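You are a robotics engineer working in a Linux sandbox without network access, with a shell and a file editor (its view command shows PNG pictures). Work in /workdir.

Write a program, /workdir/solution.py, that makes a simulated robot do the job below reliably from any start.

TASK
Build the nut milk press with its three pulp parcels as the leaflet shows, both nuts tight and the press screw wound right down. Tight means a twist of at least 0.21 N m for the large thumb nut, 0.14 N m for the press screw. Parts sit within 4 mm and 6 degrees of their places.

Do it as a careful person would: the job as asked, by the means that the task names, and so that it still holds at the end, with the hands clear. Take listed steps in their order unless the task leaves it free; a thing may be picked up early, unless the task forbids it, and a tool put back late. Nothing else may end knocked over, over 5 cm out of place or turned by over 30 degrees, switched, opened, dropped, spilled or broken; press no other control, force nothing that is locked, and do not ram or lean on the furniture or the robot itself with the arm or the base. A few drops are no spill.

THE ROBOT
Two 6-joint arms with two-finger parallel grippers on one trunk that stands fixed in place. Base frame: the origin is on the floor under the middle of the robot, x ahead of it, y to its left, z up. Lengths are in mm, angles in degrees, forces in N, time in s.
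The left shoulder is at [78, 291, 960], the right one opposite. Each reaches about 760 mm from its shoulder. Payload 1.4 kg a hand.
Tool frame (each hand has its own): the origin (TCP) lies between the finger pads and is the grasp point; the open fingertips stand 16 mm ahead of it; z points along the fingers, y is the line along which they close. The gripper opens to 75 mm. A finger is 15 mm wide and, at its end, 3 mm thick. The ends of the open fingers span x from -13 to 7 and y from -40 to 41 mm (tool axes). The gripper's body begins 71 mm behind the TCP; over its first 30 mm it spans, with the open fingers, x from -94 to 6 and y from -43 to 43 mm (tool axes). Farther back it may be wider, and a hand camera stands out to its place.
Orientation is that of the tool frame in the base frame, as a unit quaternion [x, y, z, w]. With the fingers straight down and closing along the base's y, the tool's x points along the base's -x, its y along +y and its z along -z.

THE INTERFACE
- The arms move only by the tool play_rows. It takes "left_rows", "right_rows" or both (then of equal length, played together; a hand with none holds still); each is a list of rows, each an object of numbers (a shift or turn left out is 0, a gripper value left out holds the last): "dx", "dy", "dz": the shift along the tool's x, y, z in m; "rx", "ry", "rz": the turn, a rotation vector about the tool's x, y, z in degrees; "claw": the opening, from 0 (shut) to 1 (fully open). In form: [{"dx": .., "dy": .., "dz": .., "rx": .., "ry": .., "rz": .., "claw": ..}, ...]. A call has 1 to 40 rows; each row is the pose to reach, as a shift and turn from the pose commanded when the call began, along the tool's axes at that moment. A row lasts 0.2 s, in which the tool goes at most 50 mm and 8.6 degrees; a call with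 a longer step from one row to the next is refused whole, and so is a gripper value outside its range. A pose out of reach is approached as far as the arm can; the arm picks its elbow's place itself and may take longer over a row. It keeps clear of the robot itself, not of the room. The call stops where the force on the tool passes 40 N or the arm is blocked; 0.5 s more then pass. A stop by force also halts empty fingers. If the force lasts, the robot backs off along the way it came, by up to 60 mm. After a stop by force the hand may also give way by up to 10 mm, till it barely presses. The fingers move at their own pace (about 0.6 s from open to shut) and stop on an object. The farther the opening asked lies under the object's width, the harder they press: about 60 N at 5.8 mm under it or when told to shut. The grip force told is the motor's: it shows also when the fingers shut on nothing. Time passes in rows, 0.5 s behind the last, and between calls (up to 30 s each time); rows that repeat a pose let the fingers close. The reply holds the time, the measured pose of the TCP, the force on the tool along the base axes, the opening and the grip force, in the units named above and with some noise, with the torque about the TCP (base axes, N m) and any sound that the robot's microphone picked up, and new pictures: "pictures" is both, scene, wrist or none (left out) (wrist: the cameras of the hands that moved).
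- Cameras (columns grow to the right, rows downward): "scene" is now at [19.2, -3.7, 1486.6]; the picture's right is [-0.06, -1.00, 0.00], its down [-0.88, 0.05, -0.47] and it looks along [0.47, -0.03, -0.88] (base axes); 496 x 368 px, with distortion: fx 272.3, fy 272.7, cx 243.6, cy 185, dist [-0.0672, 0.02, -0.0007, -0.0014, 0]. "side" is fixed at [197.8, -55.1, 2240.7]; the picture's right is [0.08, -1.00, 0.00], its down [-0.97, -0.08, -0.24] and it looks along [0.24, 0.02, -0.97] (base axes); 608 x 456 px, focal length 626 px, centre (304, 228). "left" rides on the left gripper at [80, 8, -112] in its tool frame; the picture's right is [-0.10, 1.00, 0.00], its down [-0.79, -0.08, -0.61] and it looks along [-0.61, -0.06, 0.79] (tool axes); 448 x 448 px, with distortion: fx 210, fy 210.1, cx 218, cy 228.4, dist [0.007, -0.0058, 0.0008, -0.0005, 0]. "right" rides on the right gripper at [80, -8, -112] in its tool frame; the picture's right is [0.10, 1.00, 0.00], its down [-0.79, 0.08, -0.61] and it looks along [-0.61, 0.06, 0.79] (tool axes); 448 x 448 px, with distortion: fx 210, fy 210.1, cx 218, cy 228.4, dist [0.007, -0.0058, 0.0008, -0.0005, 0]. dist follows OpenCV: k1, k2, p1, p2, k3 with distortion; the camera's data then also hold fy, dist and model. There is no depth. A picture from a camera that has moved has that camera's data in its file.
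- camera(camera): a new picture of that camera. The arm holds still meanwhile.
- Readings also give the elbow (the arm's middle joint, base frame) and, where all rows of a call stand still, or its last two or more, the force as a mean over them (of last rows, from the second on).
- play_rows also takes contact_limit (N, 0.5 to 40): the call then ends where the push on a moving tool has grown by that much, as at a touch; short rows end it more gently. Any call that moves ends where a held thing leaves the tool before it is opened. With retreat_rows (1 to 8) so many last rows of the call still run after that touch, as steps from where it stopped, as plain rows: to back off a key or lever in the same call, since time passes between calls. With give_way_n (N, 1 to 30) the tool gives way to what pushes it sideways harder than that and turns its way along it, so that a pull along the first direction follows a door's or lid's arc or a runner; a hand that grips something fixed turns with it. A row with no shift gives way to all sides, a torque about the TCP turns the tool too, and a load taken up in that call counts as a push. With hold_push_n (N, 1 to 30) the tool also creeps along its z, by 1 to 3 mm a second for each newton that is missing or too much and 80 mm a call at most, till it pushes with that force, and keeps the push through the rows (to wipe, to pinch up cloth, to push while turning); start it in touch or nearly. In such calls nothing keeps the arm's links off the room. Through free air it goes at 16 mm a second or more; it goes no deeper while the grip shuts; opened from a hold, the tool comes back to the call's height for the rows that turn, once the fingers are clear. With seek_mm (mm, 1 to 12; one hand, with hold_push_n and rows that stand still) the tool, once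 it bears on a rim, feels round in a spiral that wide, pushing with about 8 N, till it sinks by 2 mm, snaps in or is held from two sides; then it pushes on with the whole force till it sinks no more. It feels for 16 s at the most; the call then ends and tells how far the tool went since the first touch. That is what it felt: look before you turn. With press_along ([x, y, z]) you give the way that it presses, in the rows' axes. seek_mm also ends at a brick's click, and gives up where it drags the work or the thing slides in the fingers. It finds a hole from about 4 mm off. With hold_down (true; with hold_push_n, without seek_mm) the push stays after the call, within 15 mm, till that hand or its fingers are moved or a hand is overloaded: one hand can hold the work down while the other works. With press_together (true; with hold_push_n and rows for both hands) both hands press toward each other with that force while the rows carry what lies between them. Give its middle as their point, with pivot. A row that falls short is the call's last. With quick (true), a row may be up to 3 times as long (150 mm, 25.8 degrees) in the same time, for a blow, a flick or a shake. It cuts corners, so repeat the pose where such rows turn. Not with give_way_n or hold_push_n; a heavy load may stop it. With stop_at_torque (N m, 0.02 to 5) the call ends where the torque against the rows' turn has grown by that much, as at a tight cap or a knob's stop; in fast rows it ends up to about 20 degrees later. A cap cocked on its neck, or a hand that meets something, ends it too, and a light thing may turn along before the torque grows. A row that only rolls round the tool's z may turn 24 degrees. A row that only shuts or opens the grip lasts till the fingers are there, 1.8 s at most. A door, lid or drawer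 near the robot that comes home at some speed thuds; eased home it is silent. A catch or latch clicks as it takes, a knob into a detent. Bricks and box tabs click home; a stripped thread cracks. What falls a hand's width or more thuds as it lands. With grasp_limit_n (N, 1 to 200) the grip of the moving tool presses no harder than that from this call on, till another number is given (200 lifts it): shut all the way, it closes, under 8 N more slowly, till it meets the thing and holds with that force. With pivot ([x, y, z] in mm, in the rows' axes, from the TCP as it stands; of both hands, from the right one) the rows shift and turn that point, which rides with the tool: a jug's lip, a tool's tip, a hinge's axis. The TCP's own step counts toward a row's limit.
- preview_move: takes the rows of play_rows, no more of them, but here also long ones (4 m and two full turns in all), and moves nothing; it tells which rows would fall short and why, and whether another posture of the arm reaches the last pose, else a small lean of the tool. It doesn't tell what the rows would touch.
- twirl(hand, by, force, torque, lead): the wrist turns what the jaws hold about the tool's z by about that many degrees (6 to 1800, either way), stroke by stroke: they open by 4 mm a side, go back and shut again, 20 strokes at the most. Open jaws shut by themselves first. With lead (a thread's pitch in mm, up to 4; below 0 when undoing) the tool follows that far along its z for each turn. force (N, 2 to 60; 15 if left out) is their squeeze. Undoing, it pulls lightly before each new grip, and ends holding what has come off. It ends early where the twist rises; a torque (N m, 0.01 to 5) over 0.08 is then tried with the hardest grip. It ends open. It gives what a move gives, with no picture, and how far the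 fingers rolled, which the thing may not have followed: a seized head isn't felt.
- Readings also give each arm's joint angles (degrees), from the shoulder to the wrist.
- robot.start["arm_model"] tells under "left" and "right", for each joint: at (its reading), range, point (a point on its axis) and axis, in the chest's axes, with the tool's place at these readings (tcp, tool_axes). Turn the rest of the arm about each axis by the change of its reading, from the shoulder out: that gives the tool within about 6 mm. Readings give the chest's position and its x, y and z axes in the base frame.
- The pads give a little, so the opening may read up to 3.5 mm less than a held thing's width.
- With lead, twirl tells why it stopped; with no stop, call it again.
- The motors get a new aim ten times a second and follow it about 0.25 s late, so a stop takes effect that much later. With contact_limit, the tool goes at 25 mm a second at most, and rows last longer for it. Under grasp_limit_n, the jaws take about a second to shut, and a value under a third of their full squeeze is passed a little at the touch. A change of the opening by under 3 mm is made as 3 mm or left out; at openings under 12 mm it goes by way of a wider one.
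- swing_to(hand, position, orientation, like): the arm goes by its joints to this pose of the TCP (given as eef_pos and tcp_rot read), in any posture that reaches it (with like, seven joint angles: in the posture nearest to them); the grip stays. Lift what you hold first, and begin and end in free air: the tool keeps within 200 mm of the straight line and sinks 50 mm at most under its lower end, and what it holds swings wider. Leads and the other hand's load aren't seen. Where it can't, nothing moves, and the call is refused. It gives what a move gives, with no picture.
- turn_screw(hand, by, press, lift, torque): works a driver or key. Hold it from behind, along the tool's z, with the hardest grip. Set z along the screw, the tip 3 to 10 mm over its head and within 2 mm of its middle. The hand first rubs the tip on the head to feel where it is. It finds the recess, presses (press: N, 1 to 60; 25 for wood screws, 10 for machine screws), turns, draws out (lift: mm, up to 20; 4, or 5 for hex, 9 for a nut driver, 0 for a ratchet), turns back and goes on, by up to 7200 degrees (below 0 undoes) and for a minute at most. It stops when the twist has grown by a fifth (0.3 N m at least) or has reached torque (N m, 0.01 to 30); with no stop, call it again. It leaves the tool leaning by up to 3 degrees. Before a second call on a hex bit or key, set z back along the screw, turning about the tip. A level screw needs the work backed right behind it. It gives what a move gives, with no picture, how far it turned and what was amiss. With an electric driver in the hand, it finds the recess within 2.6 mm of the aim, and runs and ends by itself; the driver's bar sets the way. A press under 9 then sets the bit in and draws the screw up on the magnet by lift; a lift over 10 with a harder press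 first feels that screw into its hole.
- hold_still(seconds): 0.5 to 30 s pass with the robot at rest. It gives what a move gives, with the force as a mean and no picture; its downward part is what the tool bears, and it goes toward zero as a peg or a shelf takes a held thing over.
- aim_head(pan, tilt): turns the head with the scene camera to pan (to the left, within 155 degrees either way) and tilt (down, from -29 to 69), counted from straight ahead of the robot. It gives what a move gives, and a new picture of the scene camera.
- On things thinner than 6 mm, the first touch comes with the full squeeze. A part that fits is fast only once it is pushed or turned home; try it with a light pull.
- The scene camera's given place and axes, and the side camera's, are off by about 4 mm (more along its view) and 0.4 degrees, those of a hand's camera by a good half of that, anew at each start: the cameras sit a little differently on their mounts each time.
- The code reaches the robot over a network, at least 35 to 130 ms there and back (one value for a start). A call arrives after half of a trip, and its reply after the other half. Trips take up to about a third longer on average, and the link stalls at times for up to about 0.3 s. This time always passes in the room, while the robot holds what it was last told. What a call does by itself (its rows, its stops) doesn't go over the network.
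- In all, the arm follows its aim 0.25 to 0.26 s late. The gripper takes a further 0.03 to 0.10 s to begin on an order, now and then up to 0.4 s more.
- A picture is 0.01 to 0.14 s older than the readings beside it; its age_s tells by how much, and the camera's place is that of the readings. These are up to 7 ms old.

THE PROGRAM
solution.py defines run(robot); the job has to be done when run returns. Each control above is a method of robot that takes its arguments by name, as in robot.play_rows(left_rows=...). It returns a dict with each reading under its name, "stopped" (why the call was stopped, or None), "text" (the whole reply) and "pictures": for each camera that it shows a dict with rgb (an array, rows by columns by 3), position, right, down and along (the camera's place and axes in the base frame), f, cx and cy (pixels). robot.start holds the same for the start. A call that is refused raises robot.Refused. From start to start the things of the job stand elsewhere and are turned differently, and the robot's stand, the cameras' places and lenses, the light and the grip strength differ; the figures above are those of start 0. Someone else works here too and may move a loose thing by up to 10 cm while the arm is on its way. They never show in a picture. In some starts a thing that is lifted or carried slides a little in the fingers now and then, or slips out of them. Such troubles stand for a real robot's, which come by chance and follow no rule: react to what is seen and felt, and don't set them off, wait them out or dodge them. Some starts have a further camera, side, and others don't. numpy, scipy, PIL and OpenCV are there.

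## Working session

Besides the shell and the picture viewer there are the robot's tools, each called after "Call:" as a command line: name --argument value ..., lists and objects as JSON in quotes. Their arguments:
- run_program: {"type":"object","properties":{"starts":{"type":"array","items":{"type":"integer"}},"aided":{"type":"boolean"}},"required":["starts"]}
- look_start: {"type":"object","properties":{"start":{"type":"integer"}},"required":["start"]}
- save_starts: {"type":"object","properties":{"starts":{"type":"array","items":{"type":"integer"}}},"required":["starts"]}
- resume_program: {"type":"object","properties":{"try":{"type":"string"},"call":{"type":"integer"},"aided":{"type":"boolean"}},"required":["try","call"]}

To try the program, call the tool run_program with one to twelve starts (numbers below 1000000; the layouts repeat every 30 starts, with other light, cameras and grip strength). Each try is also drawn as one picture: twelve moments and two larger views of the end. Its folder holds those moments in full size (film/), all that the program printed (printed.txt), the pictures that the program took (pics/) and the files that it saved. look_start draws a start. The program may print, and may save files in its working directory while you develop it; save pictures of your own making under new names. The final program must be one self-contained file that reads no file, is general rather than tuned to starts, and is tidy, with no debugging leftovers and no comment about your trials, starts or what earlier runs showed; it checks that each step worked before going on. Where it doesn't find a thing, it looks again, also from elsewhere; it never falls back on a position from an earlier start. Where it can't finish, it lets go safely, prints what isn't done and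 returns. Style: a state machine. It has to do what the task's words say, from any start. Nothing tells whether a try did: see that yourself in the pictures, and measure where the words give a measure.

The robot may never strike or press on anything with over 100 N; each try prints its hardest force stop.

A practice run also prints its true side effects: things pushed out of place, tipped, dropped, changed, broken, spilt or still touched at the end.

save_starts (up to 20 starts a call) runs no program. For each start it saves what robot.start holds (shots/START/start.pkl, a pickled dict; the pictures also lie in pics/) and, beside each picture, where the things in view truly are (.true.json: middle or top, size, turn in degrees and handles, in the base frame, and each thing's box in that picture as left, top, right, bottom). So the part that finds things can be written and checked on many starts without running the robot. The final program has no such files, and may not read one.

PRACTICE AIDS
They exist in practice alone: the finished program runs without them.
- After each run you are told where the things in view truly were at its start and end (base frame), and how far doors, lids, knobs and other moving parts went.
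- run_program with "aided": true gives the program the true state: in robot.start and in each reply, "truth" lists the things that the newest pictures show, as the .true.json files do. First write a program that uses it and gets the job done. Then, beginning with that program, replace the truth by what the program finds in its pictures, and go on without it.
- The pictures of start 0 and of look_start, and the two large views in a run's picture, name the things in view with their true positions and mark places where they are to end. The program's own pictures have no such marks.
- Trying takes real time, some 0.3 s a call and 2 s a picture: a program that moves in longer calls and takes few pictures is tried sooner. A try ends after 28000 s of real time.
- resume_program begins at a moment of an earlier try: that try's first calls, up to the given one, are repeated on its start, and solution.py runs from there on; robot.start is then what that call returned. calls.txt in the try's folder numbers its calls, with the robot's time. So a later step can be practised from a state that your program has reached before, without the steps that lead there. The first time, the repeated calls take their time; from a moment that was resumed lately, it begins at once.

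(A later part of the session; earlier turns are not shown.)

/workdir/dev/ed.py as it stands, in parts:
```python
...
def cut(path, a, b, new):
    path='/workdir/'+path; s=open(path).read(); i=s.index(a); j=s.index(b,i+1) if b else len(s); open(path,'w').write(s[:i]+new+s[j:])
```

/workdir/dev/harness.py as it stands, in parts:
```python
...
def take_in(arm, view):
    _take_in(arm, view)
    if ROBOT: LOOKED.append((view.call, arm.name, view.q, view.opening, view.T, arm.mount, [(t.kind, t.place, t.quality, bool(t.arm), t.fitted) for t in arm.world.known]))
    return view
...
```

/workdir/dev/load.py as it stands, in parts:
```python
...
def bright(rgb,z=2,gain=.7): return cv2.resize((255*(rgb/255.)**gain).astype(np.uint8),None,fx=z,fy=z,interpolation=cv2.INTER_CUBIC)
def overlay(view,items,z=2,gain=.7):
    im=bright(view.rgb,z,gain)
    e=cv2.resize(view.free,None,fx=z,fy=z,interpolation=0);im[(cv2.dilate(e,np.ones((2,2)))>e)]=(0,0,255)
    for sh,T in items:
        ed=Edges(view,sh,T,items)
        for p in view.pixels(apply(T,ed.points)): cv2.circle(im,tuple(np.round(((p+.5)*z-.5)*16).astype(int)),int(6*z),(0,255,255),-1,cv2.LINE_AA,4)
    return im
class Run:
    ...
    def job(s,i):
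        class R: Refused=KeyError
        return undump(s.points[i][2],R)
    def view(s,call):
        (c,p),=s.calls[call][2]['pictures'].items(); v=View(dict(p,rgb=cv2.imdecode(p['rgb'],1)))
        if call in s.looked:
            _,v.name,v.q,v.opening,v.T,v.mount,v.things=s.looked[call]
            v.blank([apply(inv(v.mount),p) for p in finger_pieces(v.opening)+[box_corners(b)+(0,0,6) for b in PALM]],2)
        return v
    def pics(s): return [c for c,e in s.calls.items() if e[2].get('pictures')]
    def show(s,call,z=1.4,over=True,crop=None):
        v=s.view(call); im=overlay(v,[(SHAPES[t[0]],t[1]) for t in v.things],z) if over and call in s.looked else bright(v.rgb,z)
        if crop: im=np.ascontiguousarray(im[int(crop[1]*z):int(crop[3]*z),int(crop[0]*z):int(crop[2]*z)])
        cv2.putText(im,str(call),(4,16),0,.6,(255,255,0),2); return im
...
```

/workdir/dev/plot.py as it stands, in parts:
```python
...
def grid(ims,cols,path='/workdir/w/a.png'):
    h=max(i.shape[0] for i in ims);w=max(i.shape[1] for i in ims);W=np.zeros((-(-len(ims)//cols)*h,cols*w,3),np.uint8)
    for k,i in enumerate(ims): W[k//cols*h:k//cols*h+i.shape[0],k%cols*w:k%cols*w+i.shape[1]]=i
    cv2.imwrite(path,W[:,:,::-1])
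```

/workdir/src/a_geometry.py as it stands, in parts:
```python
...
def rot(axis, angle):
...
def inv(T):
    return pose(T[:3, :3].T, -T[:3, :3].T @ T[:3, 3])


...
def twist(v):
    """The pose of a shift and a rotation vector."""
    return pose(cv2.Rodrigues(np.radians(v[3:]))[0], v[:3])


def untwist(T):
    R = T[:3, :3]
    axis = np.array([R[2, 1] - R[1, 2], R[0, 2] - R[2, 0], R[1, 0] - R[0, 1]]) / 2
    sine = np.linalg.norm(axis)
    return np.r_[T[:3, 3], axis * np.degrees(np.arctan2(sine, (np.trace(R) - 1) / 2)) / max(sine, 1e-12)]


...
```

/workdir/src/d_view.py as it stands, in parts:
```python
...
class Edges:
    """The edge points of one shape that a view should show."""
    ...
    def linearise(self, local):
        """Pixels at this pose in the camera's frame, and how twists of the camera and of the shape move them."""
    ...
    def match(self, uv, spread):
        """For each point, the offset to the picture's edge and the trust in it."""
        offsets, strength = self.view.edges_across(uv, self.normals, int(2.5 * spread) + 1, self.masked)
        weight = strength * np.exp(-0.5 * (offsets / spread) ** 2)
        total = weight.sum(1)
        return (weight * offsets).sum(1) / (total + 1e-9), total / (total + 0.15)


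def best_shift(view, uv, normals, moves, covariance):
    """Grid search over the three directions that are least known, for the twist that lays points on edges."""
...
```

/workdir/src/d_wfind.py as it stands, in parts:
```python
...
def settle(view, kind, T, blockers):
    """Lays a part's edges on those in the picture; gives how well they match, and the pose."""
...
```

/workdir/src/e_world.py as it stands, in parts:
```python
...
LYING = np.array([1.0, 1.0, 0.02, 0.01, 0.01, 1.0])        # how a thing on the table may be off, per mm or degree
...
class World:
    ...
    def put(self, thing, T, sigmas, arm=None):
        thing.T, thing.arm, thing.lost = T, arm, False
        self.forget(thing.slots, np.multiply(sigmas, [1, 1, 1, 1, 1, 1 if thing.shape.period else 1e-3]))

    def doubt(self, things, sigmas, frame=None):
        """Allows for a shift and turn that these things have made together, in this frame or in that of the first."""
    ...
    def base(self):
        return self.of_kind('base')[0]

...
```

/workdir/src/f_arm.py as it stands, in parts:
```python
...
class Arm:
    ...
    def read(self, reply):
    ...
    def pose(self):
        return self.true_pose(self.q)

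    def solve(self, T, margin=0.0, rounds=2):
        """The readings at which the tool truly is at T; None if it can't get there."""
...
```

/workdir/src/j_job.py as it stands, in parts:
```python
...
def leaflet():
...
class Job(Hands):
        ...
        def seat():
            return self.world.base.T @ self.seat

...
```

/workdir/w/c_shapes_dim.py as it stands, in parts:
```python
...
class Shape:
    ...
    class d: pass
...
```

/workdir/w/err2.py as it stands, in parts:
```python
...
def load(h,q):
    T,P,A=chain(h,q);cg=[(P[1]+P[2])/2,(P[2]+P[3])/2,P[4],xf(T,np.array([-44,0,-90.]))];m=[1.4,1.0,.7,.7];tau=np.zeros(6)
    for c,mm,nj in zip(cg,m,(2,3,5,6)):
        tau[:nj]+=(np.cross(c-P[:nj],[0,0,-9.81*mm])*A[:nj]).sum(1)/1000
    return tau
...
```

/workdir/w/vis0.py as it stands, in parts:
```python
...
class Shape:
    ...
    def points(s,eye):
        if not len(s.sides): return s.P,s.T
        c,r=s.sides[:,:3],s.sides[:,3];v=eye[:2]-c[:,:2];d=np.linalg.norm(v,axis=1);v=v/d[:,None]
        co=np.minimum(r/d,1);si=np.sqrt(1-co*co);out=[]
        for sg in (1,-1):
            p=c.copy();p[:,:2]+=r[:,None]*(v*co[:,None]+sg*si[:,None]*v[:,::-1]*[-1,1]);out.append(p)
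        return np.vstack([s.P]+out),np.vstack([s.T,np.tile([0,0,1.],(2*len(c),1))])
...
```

```bash
cd /workdir && sed -n '/fit step 0 call 209/,/fetch step 2/p' runs/017_start40/trace.txt | cut -c1-110; cat > w/t.py <<'E'
exec(open('/workdir/dev/load.py').read())
r=Run('017_start40'); p=[c for c in r.pics() if 209<c<305]; print(p)
p=[c for c in p if c in r.looked and [t for t in r.looked[c][6] if t[0]=='base' and t[2]]]
grid([r.show(c,2.6,False,(140,110,300,290)) for c in p[:12]],4)
E
python w/t.py
```

```text
[14] fit step 0 call 209 t 349 real 331
     poor 0.18
     poor 0.18
     poor 0.51
     poor 0.52
     poor 0.51
     poor 0.52
   hover 0.52 0.76 [ 3.4 -1.5  9.7 -0.9 -0.3 -0. ]
     align [1.3 1.5 0.6 0.4]
     poor 0.52
     poor 0.53
     poor 0.53
   hover 0.53 0.78 [ 0.4 -0.2 11.9 -0.6  2.  -0. ]
     align [3.2 3.  0.2]
   lowered [-2.1 -0.1 -0.6 -0.5  2.9 -0. ] lip 4 proud 0.83
   down [-1.2 -0.8 -1.2 -0.5  0.2  0.1]
     poor 0.51
     poor 0.54
     poor 0.54
   seen 0.54 [-0.8  0.1 -1.3 -0.  -3.6  0.3]
   left 0.76 [  0.4   1.    0.9   0.4  -0.2 -89.7]
[15] fetch step 1 call 232 t 379 real 369
   fetch sieve best 0.16 plan 34.80
   shift sieve right 15.59 tilt 0 0 0 [ 305.9 -298.7] -0.00 [424.  84.] -60.00
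   confirm sieve 0.81 True (np.float64(0.0), np.float64(0.0))
     trim [1.7] 1.71
     trim [2.  0.7] 0.72
   at grasp [ 0.  -0.   0.7 -0.   0.  -0.1]
   closed 56.20 15.60
   lifted 0.77 [ 0.2  0.2  0.5  0.1 -0.6 -0. ] z 41.09
   put [ 1.1 -5.1  1.  -1.1 -0.2 -0.1]
[16] fetch step 1 call 255 t 414 real 402
   fetch sieve best 0.16 plan 0.35
   take tilt 0 0 0 [419.3  80.9] -30.10
   confirm sieve 0.83 True (np.float64(0.0), np.float64(1.7075472925031877e-06))
     trim [3.2 2.7 2. ] 2.04
     trim [2.1 1.6 1.6 5.5] 2.42
   at grasp [ 1.9 -0.5  1.5 -0.1  0.3  0. ]
   closed 56.40 15.70
   lifted 0.80 [ 0.2 -0.2  1.3 -0.  -0.2 -0. ] z 36.64
[17] fit step 1 call 272 t 442 real 424
   hover 0.80 0.84 [-3.4  2.4 17.7  0.   0.7  0.2]
     align [6.1 1.6 0.5 0.5]
   hover 0.80 0.83 [ 2.2 -0.3 16.9 -0.7 -0.5  0.2]
     align [0.2]
   lowered [-3.6  0.1  4.6 -0.5  1.3  0.1] lip 12 proud 5.36
   down [-1.2  0.9  1.4  0.2  0.5  0.2]
   seen 0.69 [-2.4  0.5  2.5  0.2  1.7  0.1]
   left 0.72 [  0.1   2.1   2.1   0.4  -0.  -89.9]
[18] fetch step 2 call 293 t 467 real 451
[212, 215, 220, 226, 232, 235, 244, 247, 255, 258, 272, 275, 278, 283, 287, 293, 295]
```

View /workdir/w/a.png

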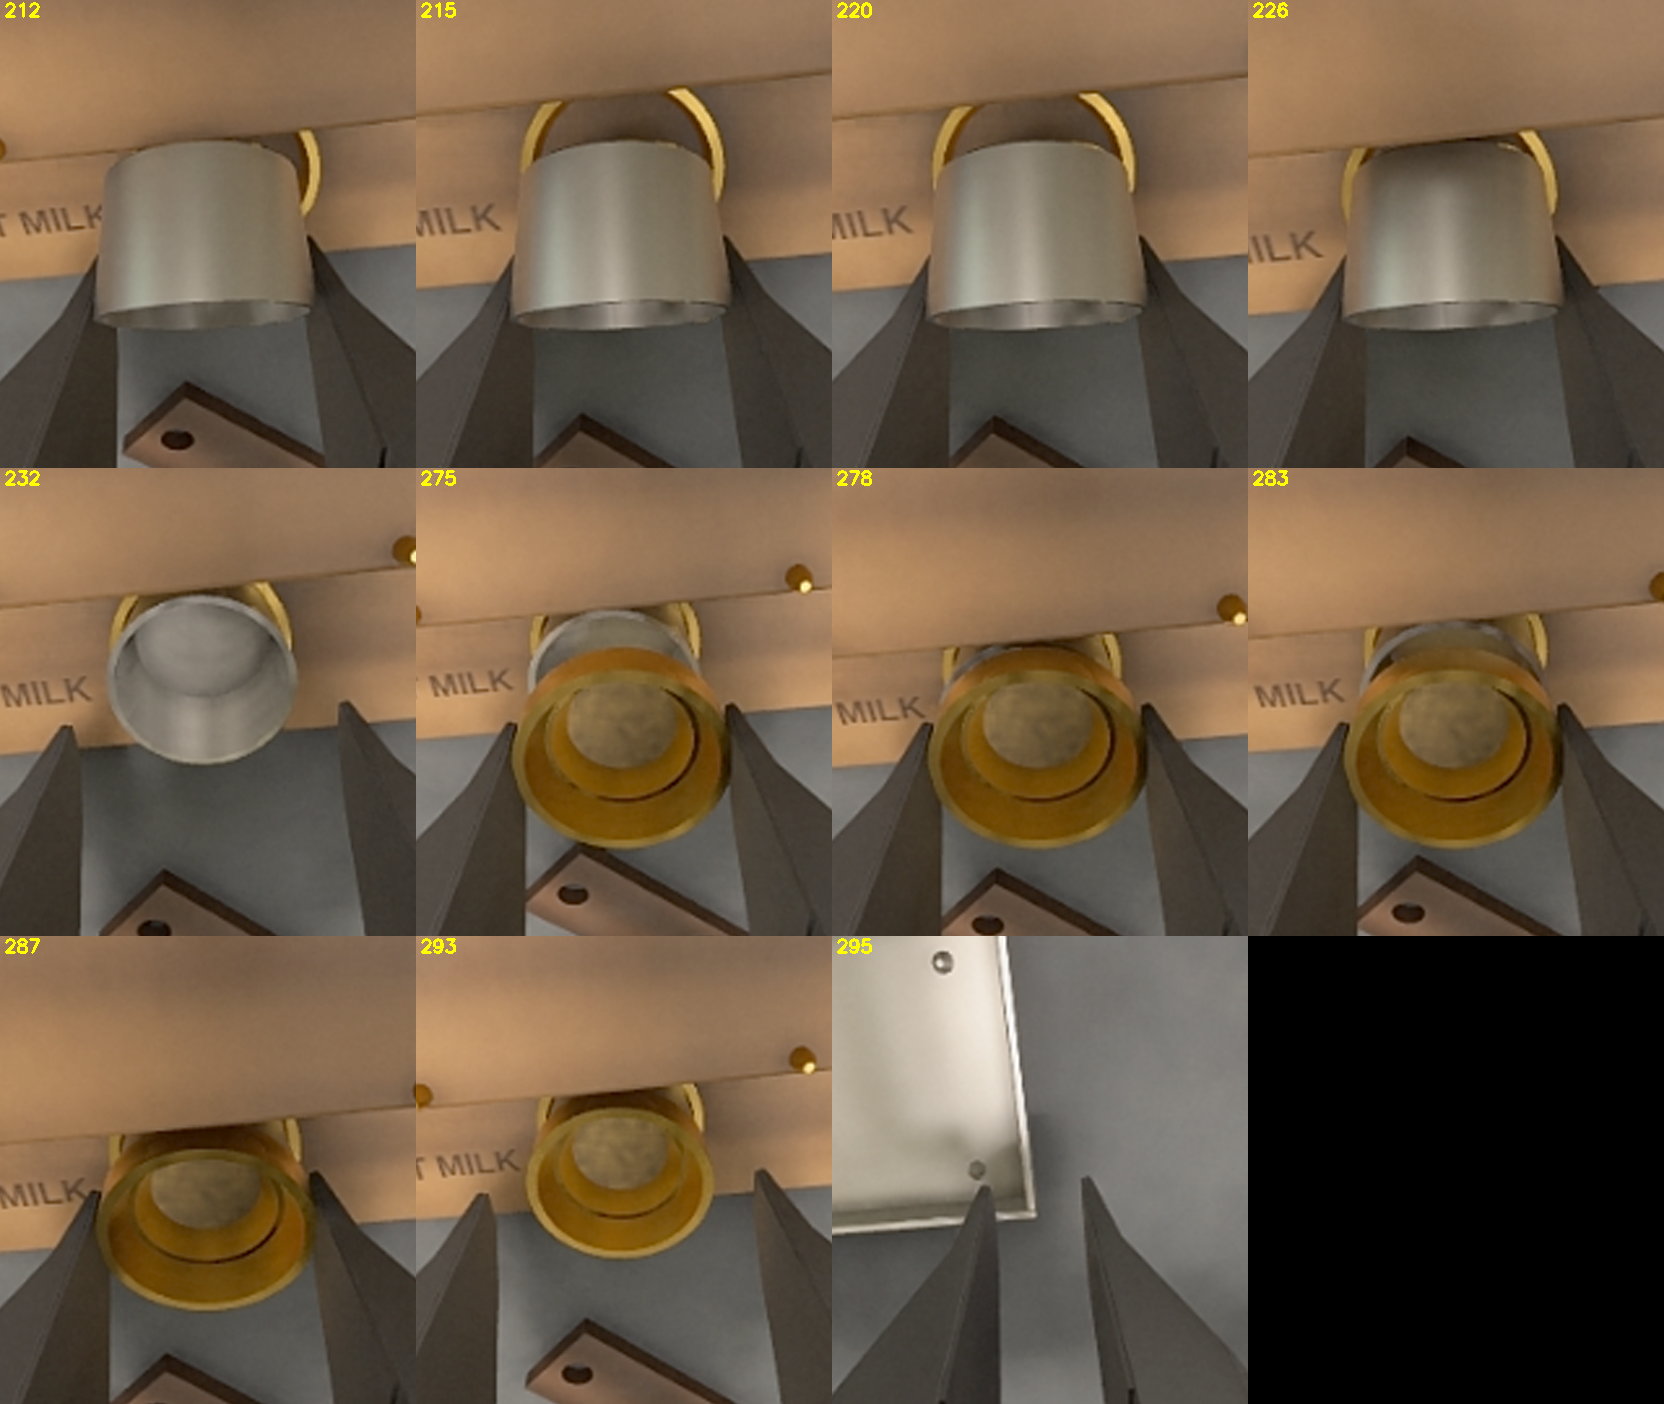

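```bash
cd /workdir && python - <<'E'
import json,glob
s={}
for f in glob.glob('/workdir/shots/2/pics/*.true.json'):
    for t in json.load(open(f))['things']: s[t['name']]=(t['size'],t['centre'][2])
print(s)
E
cat > w/t.py <<'E'
exec(open('/workdir/dev/load.py').read())
ims=[]
for n in ('017_start40','017_start63'):
    r=Run(n)
    i=[i for i in range(len(r.points)) if r.job(i).done==1][0]; call=r.points[i][0]
    for y,tilt in ((0,0),(6,6),(-6,-6)):
        J=r.job(i); th=J.steps[0].thing; arm=J.left; st=leaflet()[0]
        v=r.view(call); v.free[2:-2,2:-2]=1
        J.world.doubt(J.world.press,LYING*[4,4,1,1,1,1]); arm.take_in(v)
        J.world.put(th,J.world.base.T@st.seat@pose(rot('x',tilt),(0,y,abs(tilt)/2)),[3,3,3,4,4,3]); th.fitted=False
        arm.take_in(v); d=untwist(inv(J.world.base.T@st.seat)@th.T); print(n,tilt,round(th.quality,3),d.round(1))
        if tilt>=0: ims.append(overlay(v,[(t.shape,t.T) for t in (th,J.world.base)],6)[150*6:250*6,170*6:270*6])
    ims.append(bright(v.rgb,6)[150*6:250*6,170*6:270*6])
grid(ims,3)
E
python w/t.py
```

```text
{'press base': ([240.0, 195.0, 212.0], 846.0), 'catch cup': ([55.0, 55.0, 36.0], 758.0), 'brass sieve': ([57.0, 57.0, 24.0], 752.0), 'drip pan': ([140.0, 132.0, 17.0], 748.0), 'short drain rack': ([128.0, 56.0, 10.0], 745.0), 'pulp parcel': ([100.0, 52.0, 16.0], 748.0), 'long press rack': ([226.0, 56.0, 8.0], 744.0), 'pressing board': ([226.0, 56.0, 16.0], 748.0), 'red thrust block': ([36.0, 36.0, 16.0], 748.0), 'green cross bar': ([232.0, 34.0, 14.0], 747.0), 'steel collar': ([22.0, 22.0, 8.0], 744.0), 'large thumb nut': ([30.0, 30.0, 15.0], 747.0)}
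017_start40 0 0.752 [ 0.6  1.1  1.4  0.1 -0.6 -0. ]
017_start40 6 0.78 [ 1.7  5.7  4.2  5.6 -2.2 -0.1]
017_start40 -6 0.726 [ 0.6  0.7  1.7 -3.3 -0.4 -0. ]
017_start63 0 0.776 [-0.  -0.3  0.9  0.8  0.3  0. ]
017_start63 6 0.761 [-0.2  0.4  0.5  1.5  0.5  0.1]
017_start63 -6 0.736 [ 1.  -5.1  3.3 -4.  -1.5  0.1]
```

View /workdir/w/a.png

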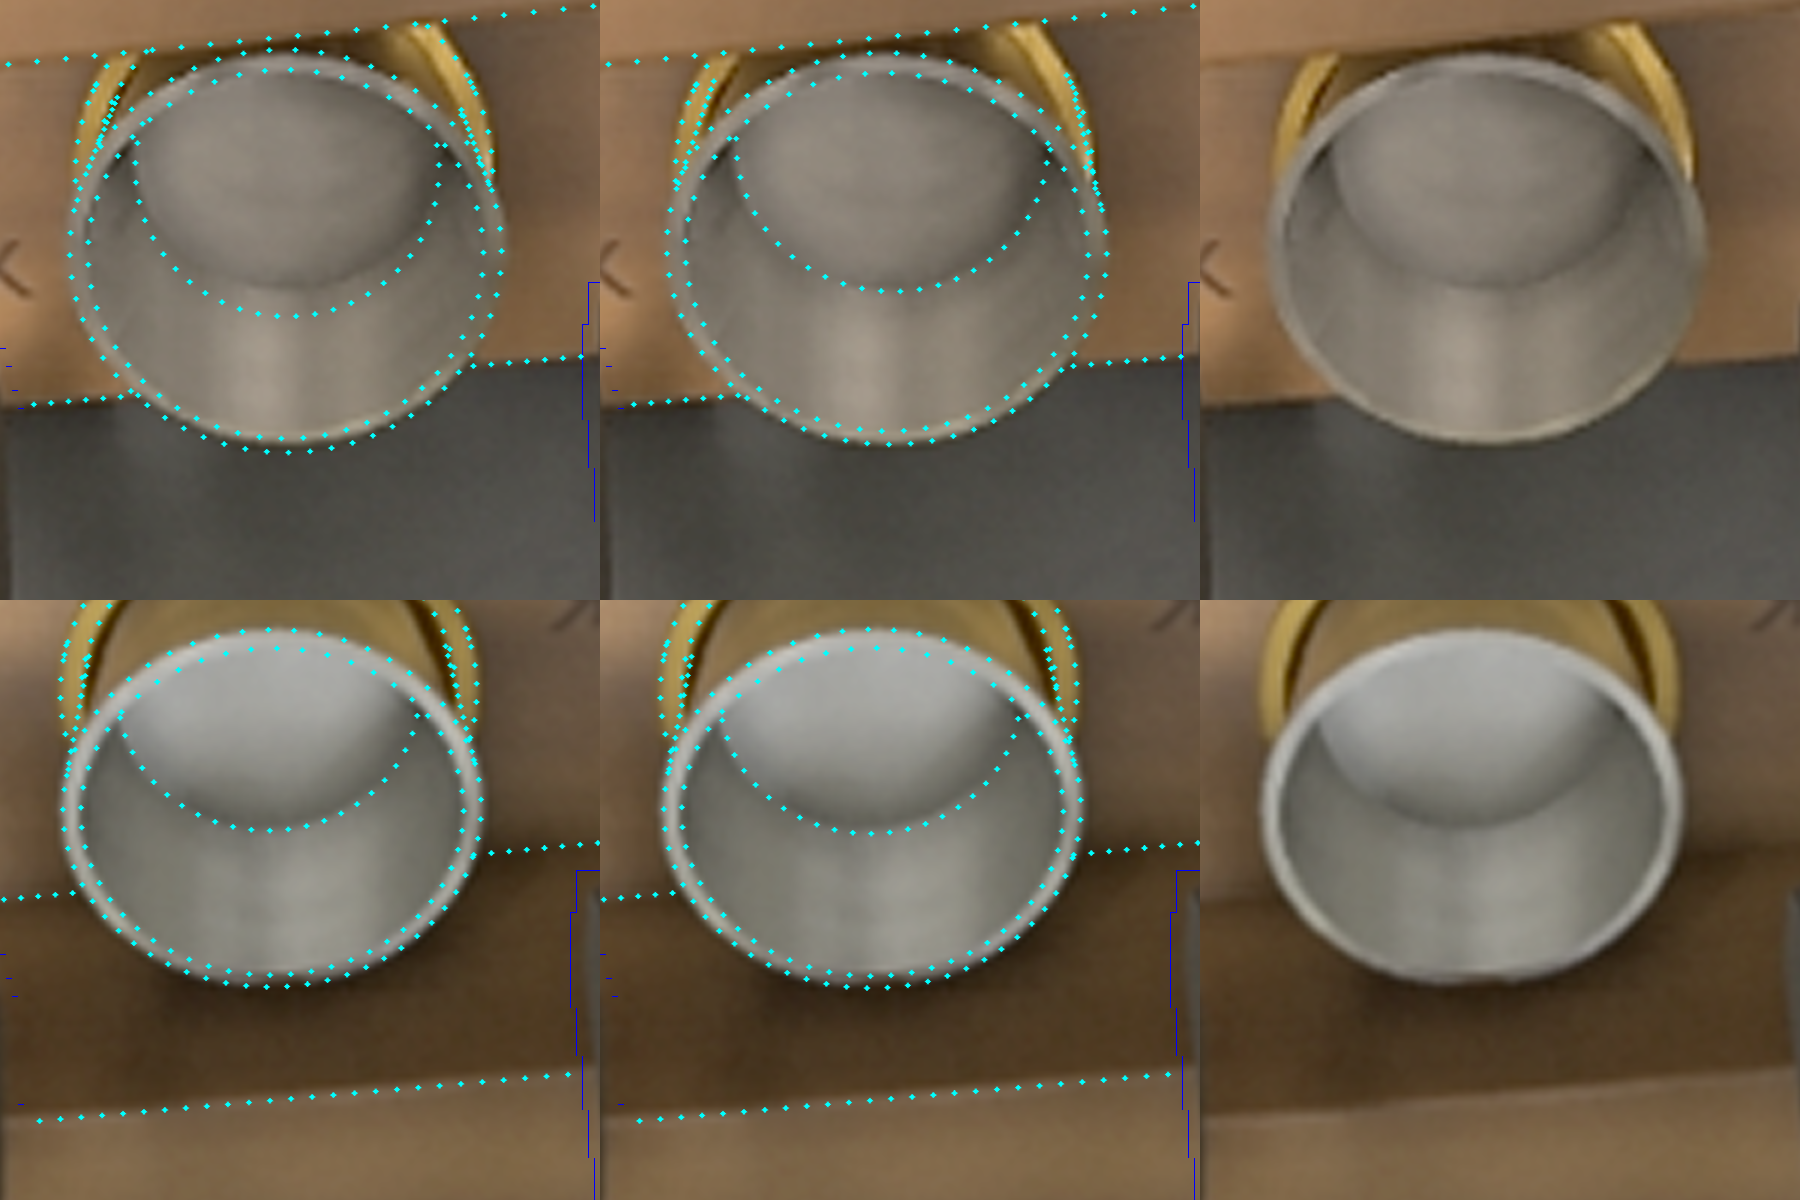

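```bash
cd /workdir && sed -n '/^def settle/,$p' src/d_wfind.py; grep -n "def \|^class " src/i_haul.py; sed -n '/def in_the_way/,/^def /p' src/i_haul.py | head -50
```

```text
def settle(view, kind, T, blockers):
    """Lays a part's edges on those in the picture; gives how well they match, and the pose."""
    shape = SHAPES[kind]
    prior = np.diag(np.square(np.array([5, 5, 0.01, 0.01, 0.01, 3 if shape.period else 0.01]) * (1.8 if kind == 'base' else 1)))
    for spread in (None, 1.6, 1.2, 0.9, 0.8):
        edges = Edges(view, shape, T, [(shape, T)] + blockers)
        if len(edges) < 8:
            return 0, T
        uv, _, moves = edges.linearise(inv(view.T) @ T)
        if spread is None:
            T = T @ twist(best_shift(view, uv, edges.normals, moves, prior))
        else:
            offsets, trust = edges.match(uv, spread)
            T = T @ twist(np.linalg.solve(np.linalg.inv(prior) + moves.T @ (moves * trust[:, None]), moves.T @ (trust * offsets)))
    return trust.mean(), T
10:def planar(T):
14:def on_table(place, turn=1):
18:def post_at(T, post):
23:def slide(place, turn, pin, step, middle=BASE_MIDDLE, gyration=BASE_GYRATION):
30:def dragged(T, pin, shift, *drag):
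39:def cells(points):
43:class Sweep:
46:    def __init__(self, world, thing, margin):
55:    def cells(self, places, turns):
58:    def hits(self, cells):
61:    def each(self, hits):
64:    def touched(self, poses):
70:class Site:
74:    def __init__(self, world, arm):
84:    def last_cost(self, place, turn):
93:    def brink(self, place, turn):
96:    def advance(self, nodes, numbers):
111:    def plan(self, post=-1):
142:    def in_the_way(self, steps):
145:    def clear_part(self, steps, tolerated):
150:def first_leg(steps):
155:def post_grip(arm, point, height, tilt):
159:def choose_post_grip(world, arm, post, poses):
178:def hook_pose(arm, point, tilt, roll):
184:def choose_drag(world, arms, thing):
210:def choose_move(world, arms, thing, wanted, kept=()):
    def in_the_way(self, steps):
        return self.sweep.touched([T for _, T in steps])

    def clear_part(self, steps, tolerated):
        """The steps up to the first that meets a thing which isn't tolerated."""
        return steps and steps[:min([n for thing, n in self.in_the_way(steps).items() if thing not in tolerated], default=None)]


def first_leg(steps):
```

```bash
cd /workdir && cat > w/e.py <<'E'
exec(open('/workdir/dev/ed.py').read())
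import re
# ---- settle / refit
cut('src/d_wfind.py','def settle(','    return trust.mean(), T','''def settle(view, shape, T, sigmas, blockers):
    """Lays a part's edges on those in the picture; gives how well and how closely they match, and the pose."""
    prior = np.diag(np.square(np.multiply(sigmas, [1, 1, 1, 1, 1, 1 if shape.period else 1e-3])))
    for spread in (None, 1.6, 1.2, 0.9, 0.8):
        edges = Edges(view, shape, T, [(shape, T)] + blockers)
        if len(edges) < 8:
            return 0, 0, T
        uv, _, moves = edges.linearise(inv(view.T) @ T)
        if spread is None:
            T = T @ twist(best_shift(view, uv, edges.normals, moves, prior))
        else:
            offsets, trust = edges.match(uv, spread)
            T = T @ twist(np.linalg.solve(np.linalg.inv(prior) + moves.T @ (moves * trust[:, None]), moves.T @ (trust * offsets)))
''')
E
cat dev/ed.py; python w/e.py; tail -5 src/d_wfind.py
```

```text
def sub(path, old, new):
    path='/workdir/'+path; s=open(path).read(); assert s.count(old)==1,(path,old[:60],s.count(old)); open(path,'w').write(s.replace(old,new))
def cut(path, a, b, new):
    path='/workdir/'+path; s=open(path).read(); i=s.index(a); j=s.index(b,i+1) if b else len(s); open(path,'w').write(s[:i]+new+s[j:])
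            T = T @ twist(best_shift(view, uv, edges.normals, moves, prior))
        else:
            offsets, trust = edges.match(uv, spread)
            T = T @ twist(np.linalg.solve(np.linalg.inv(prior) + moves.T @ (moves * trust[:, None]), moves.T @ (trust * offsets)))
    return trust.mean(), T
```

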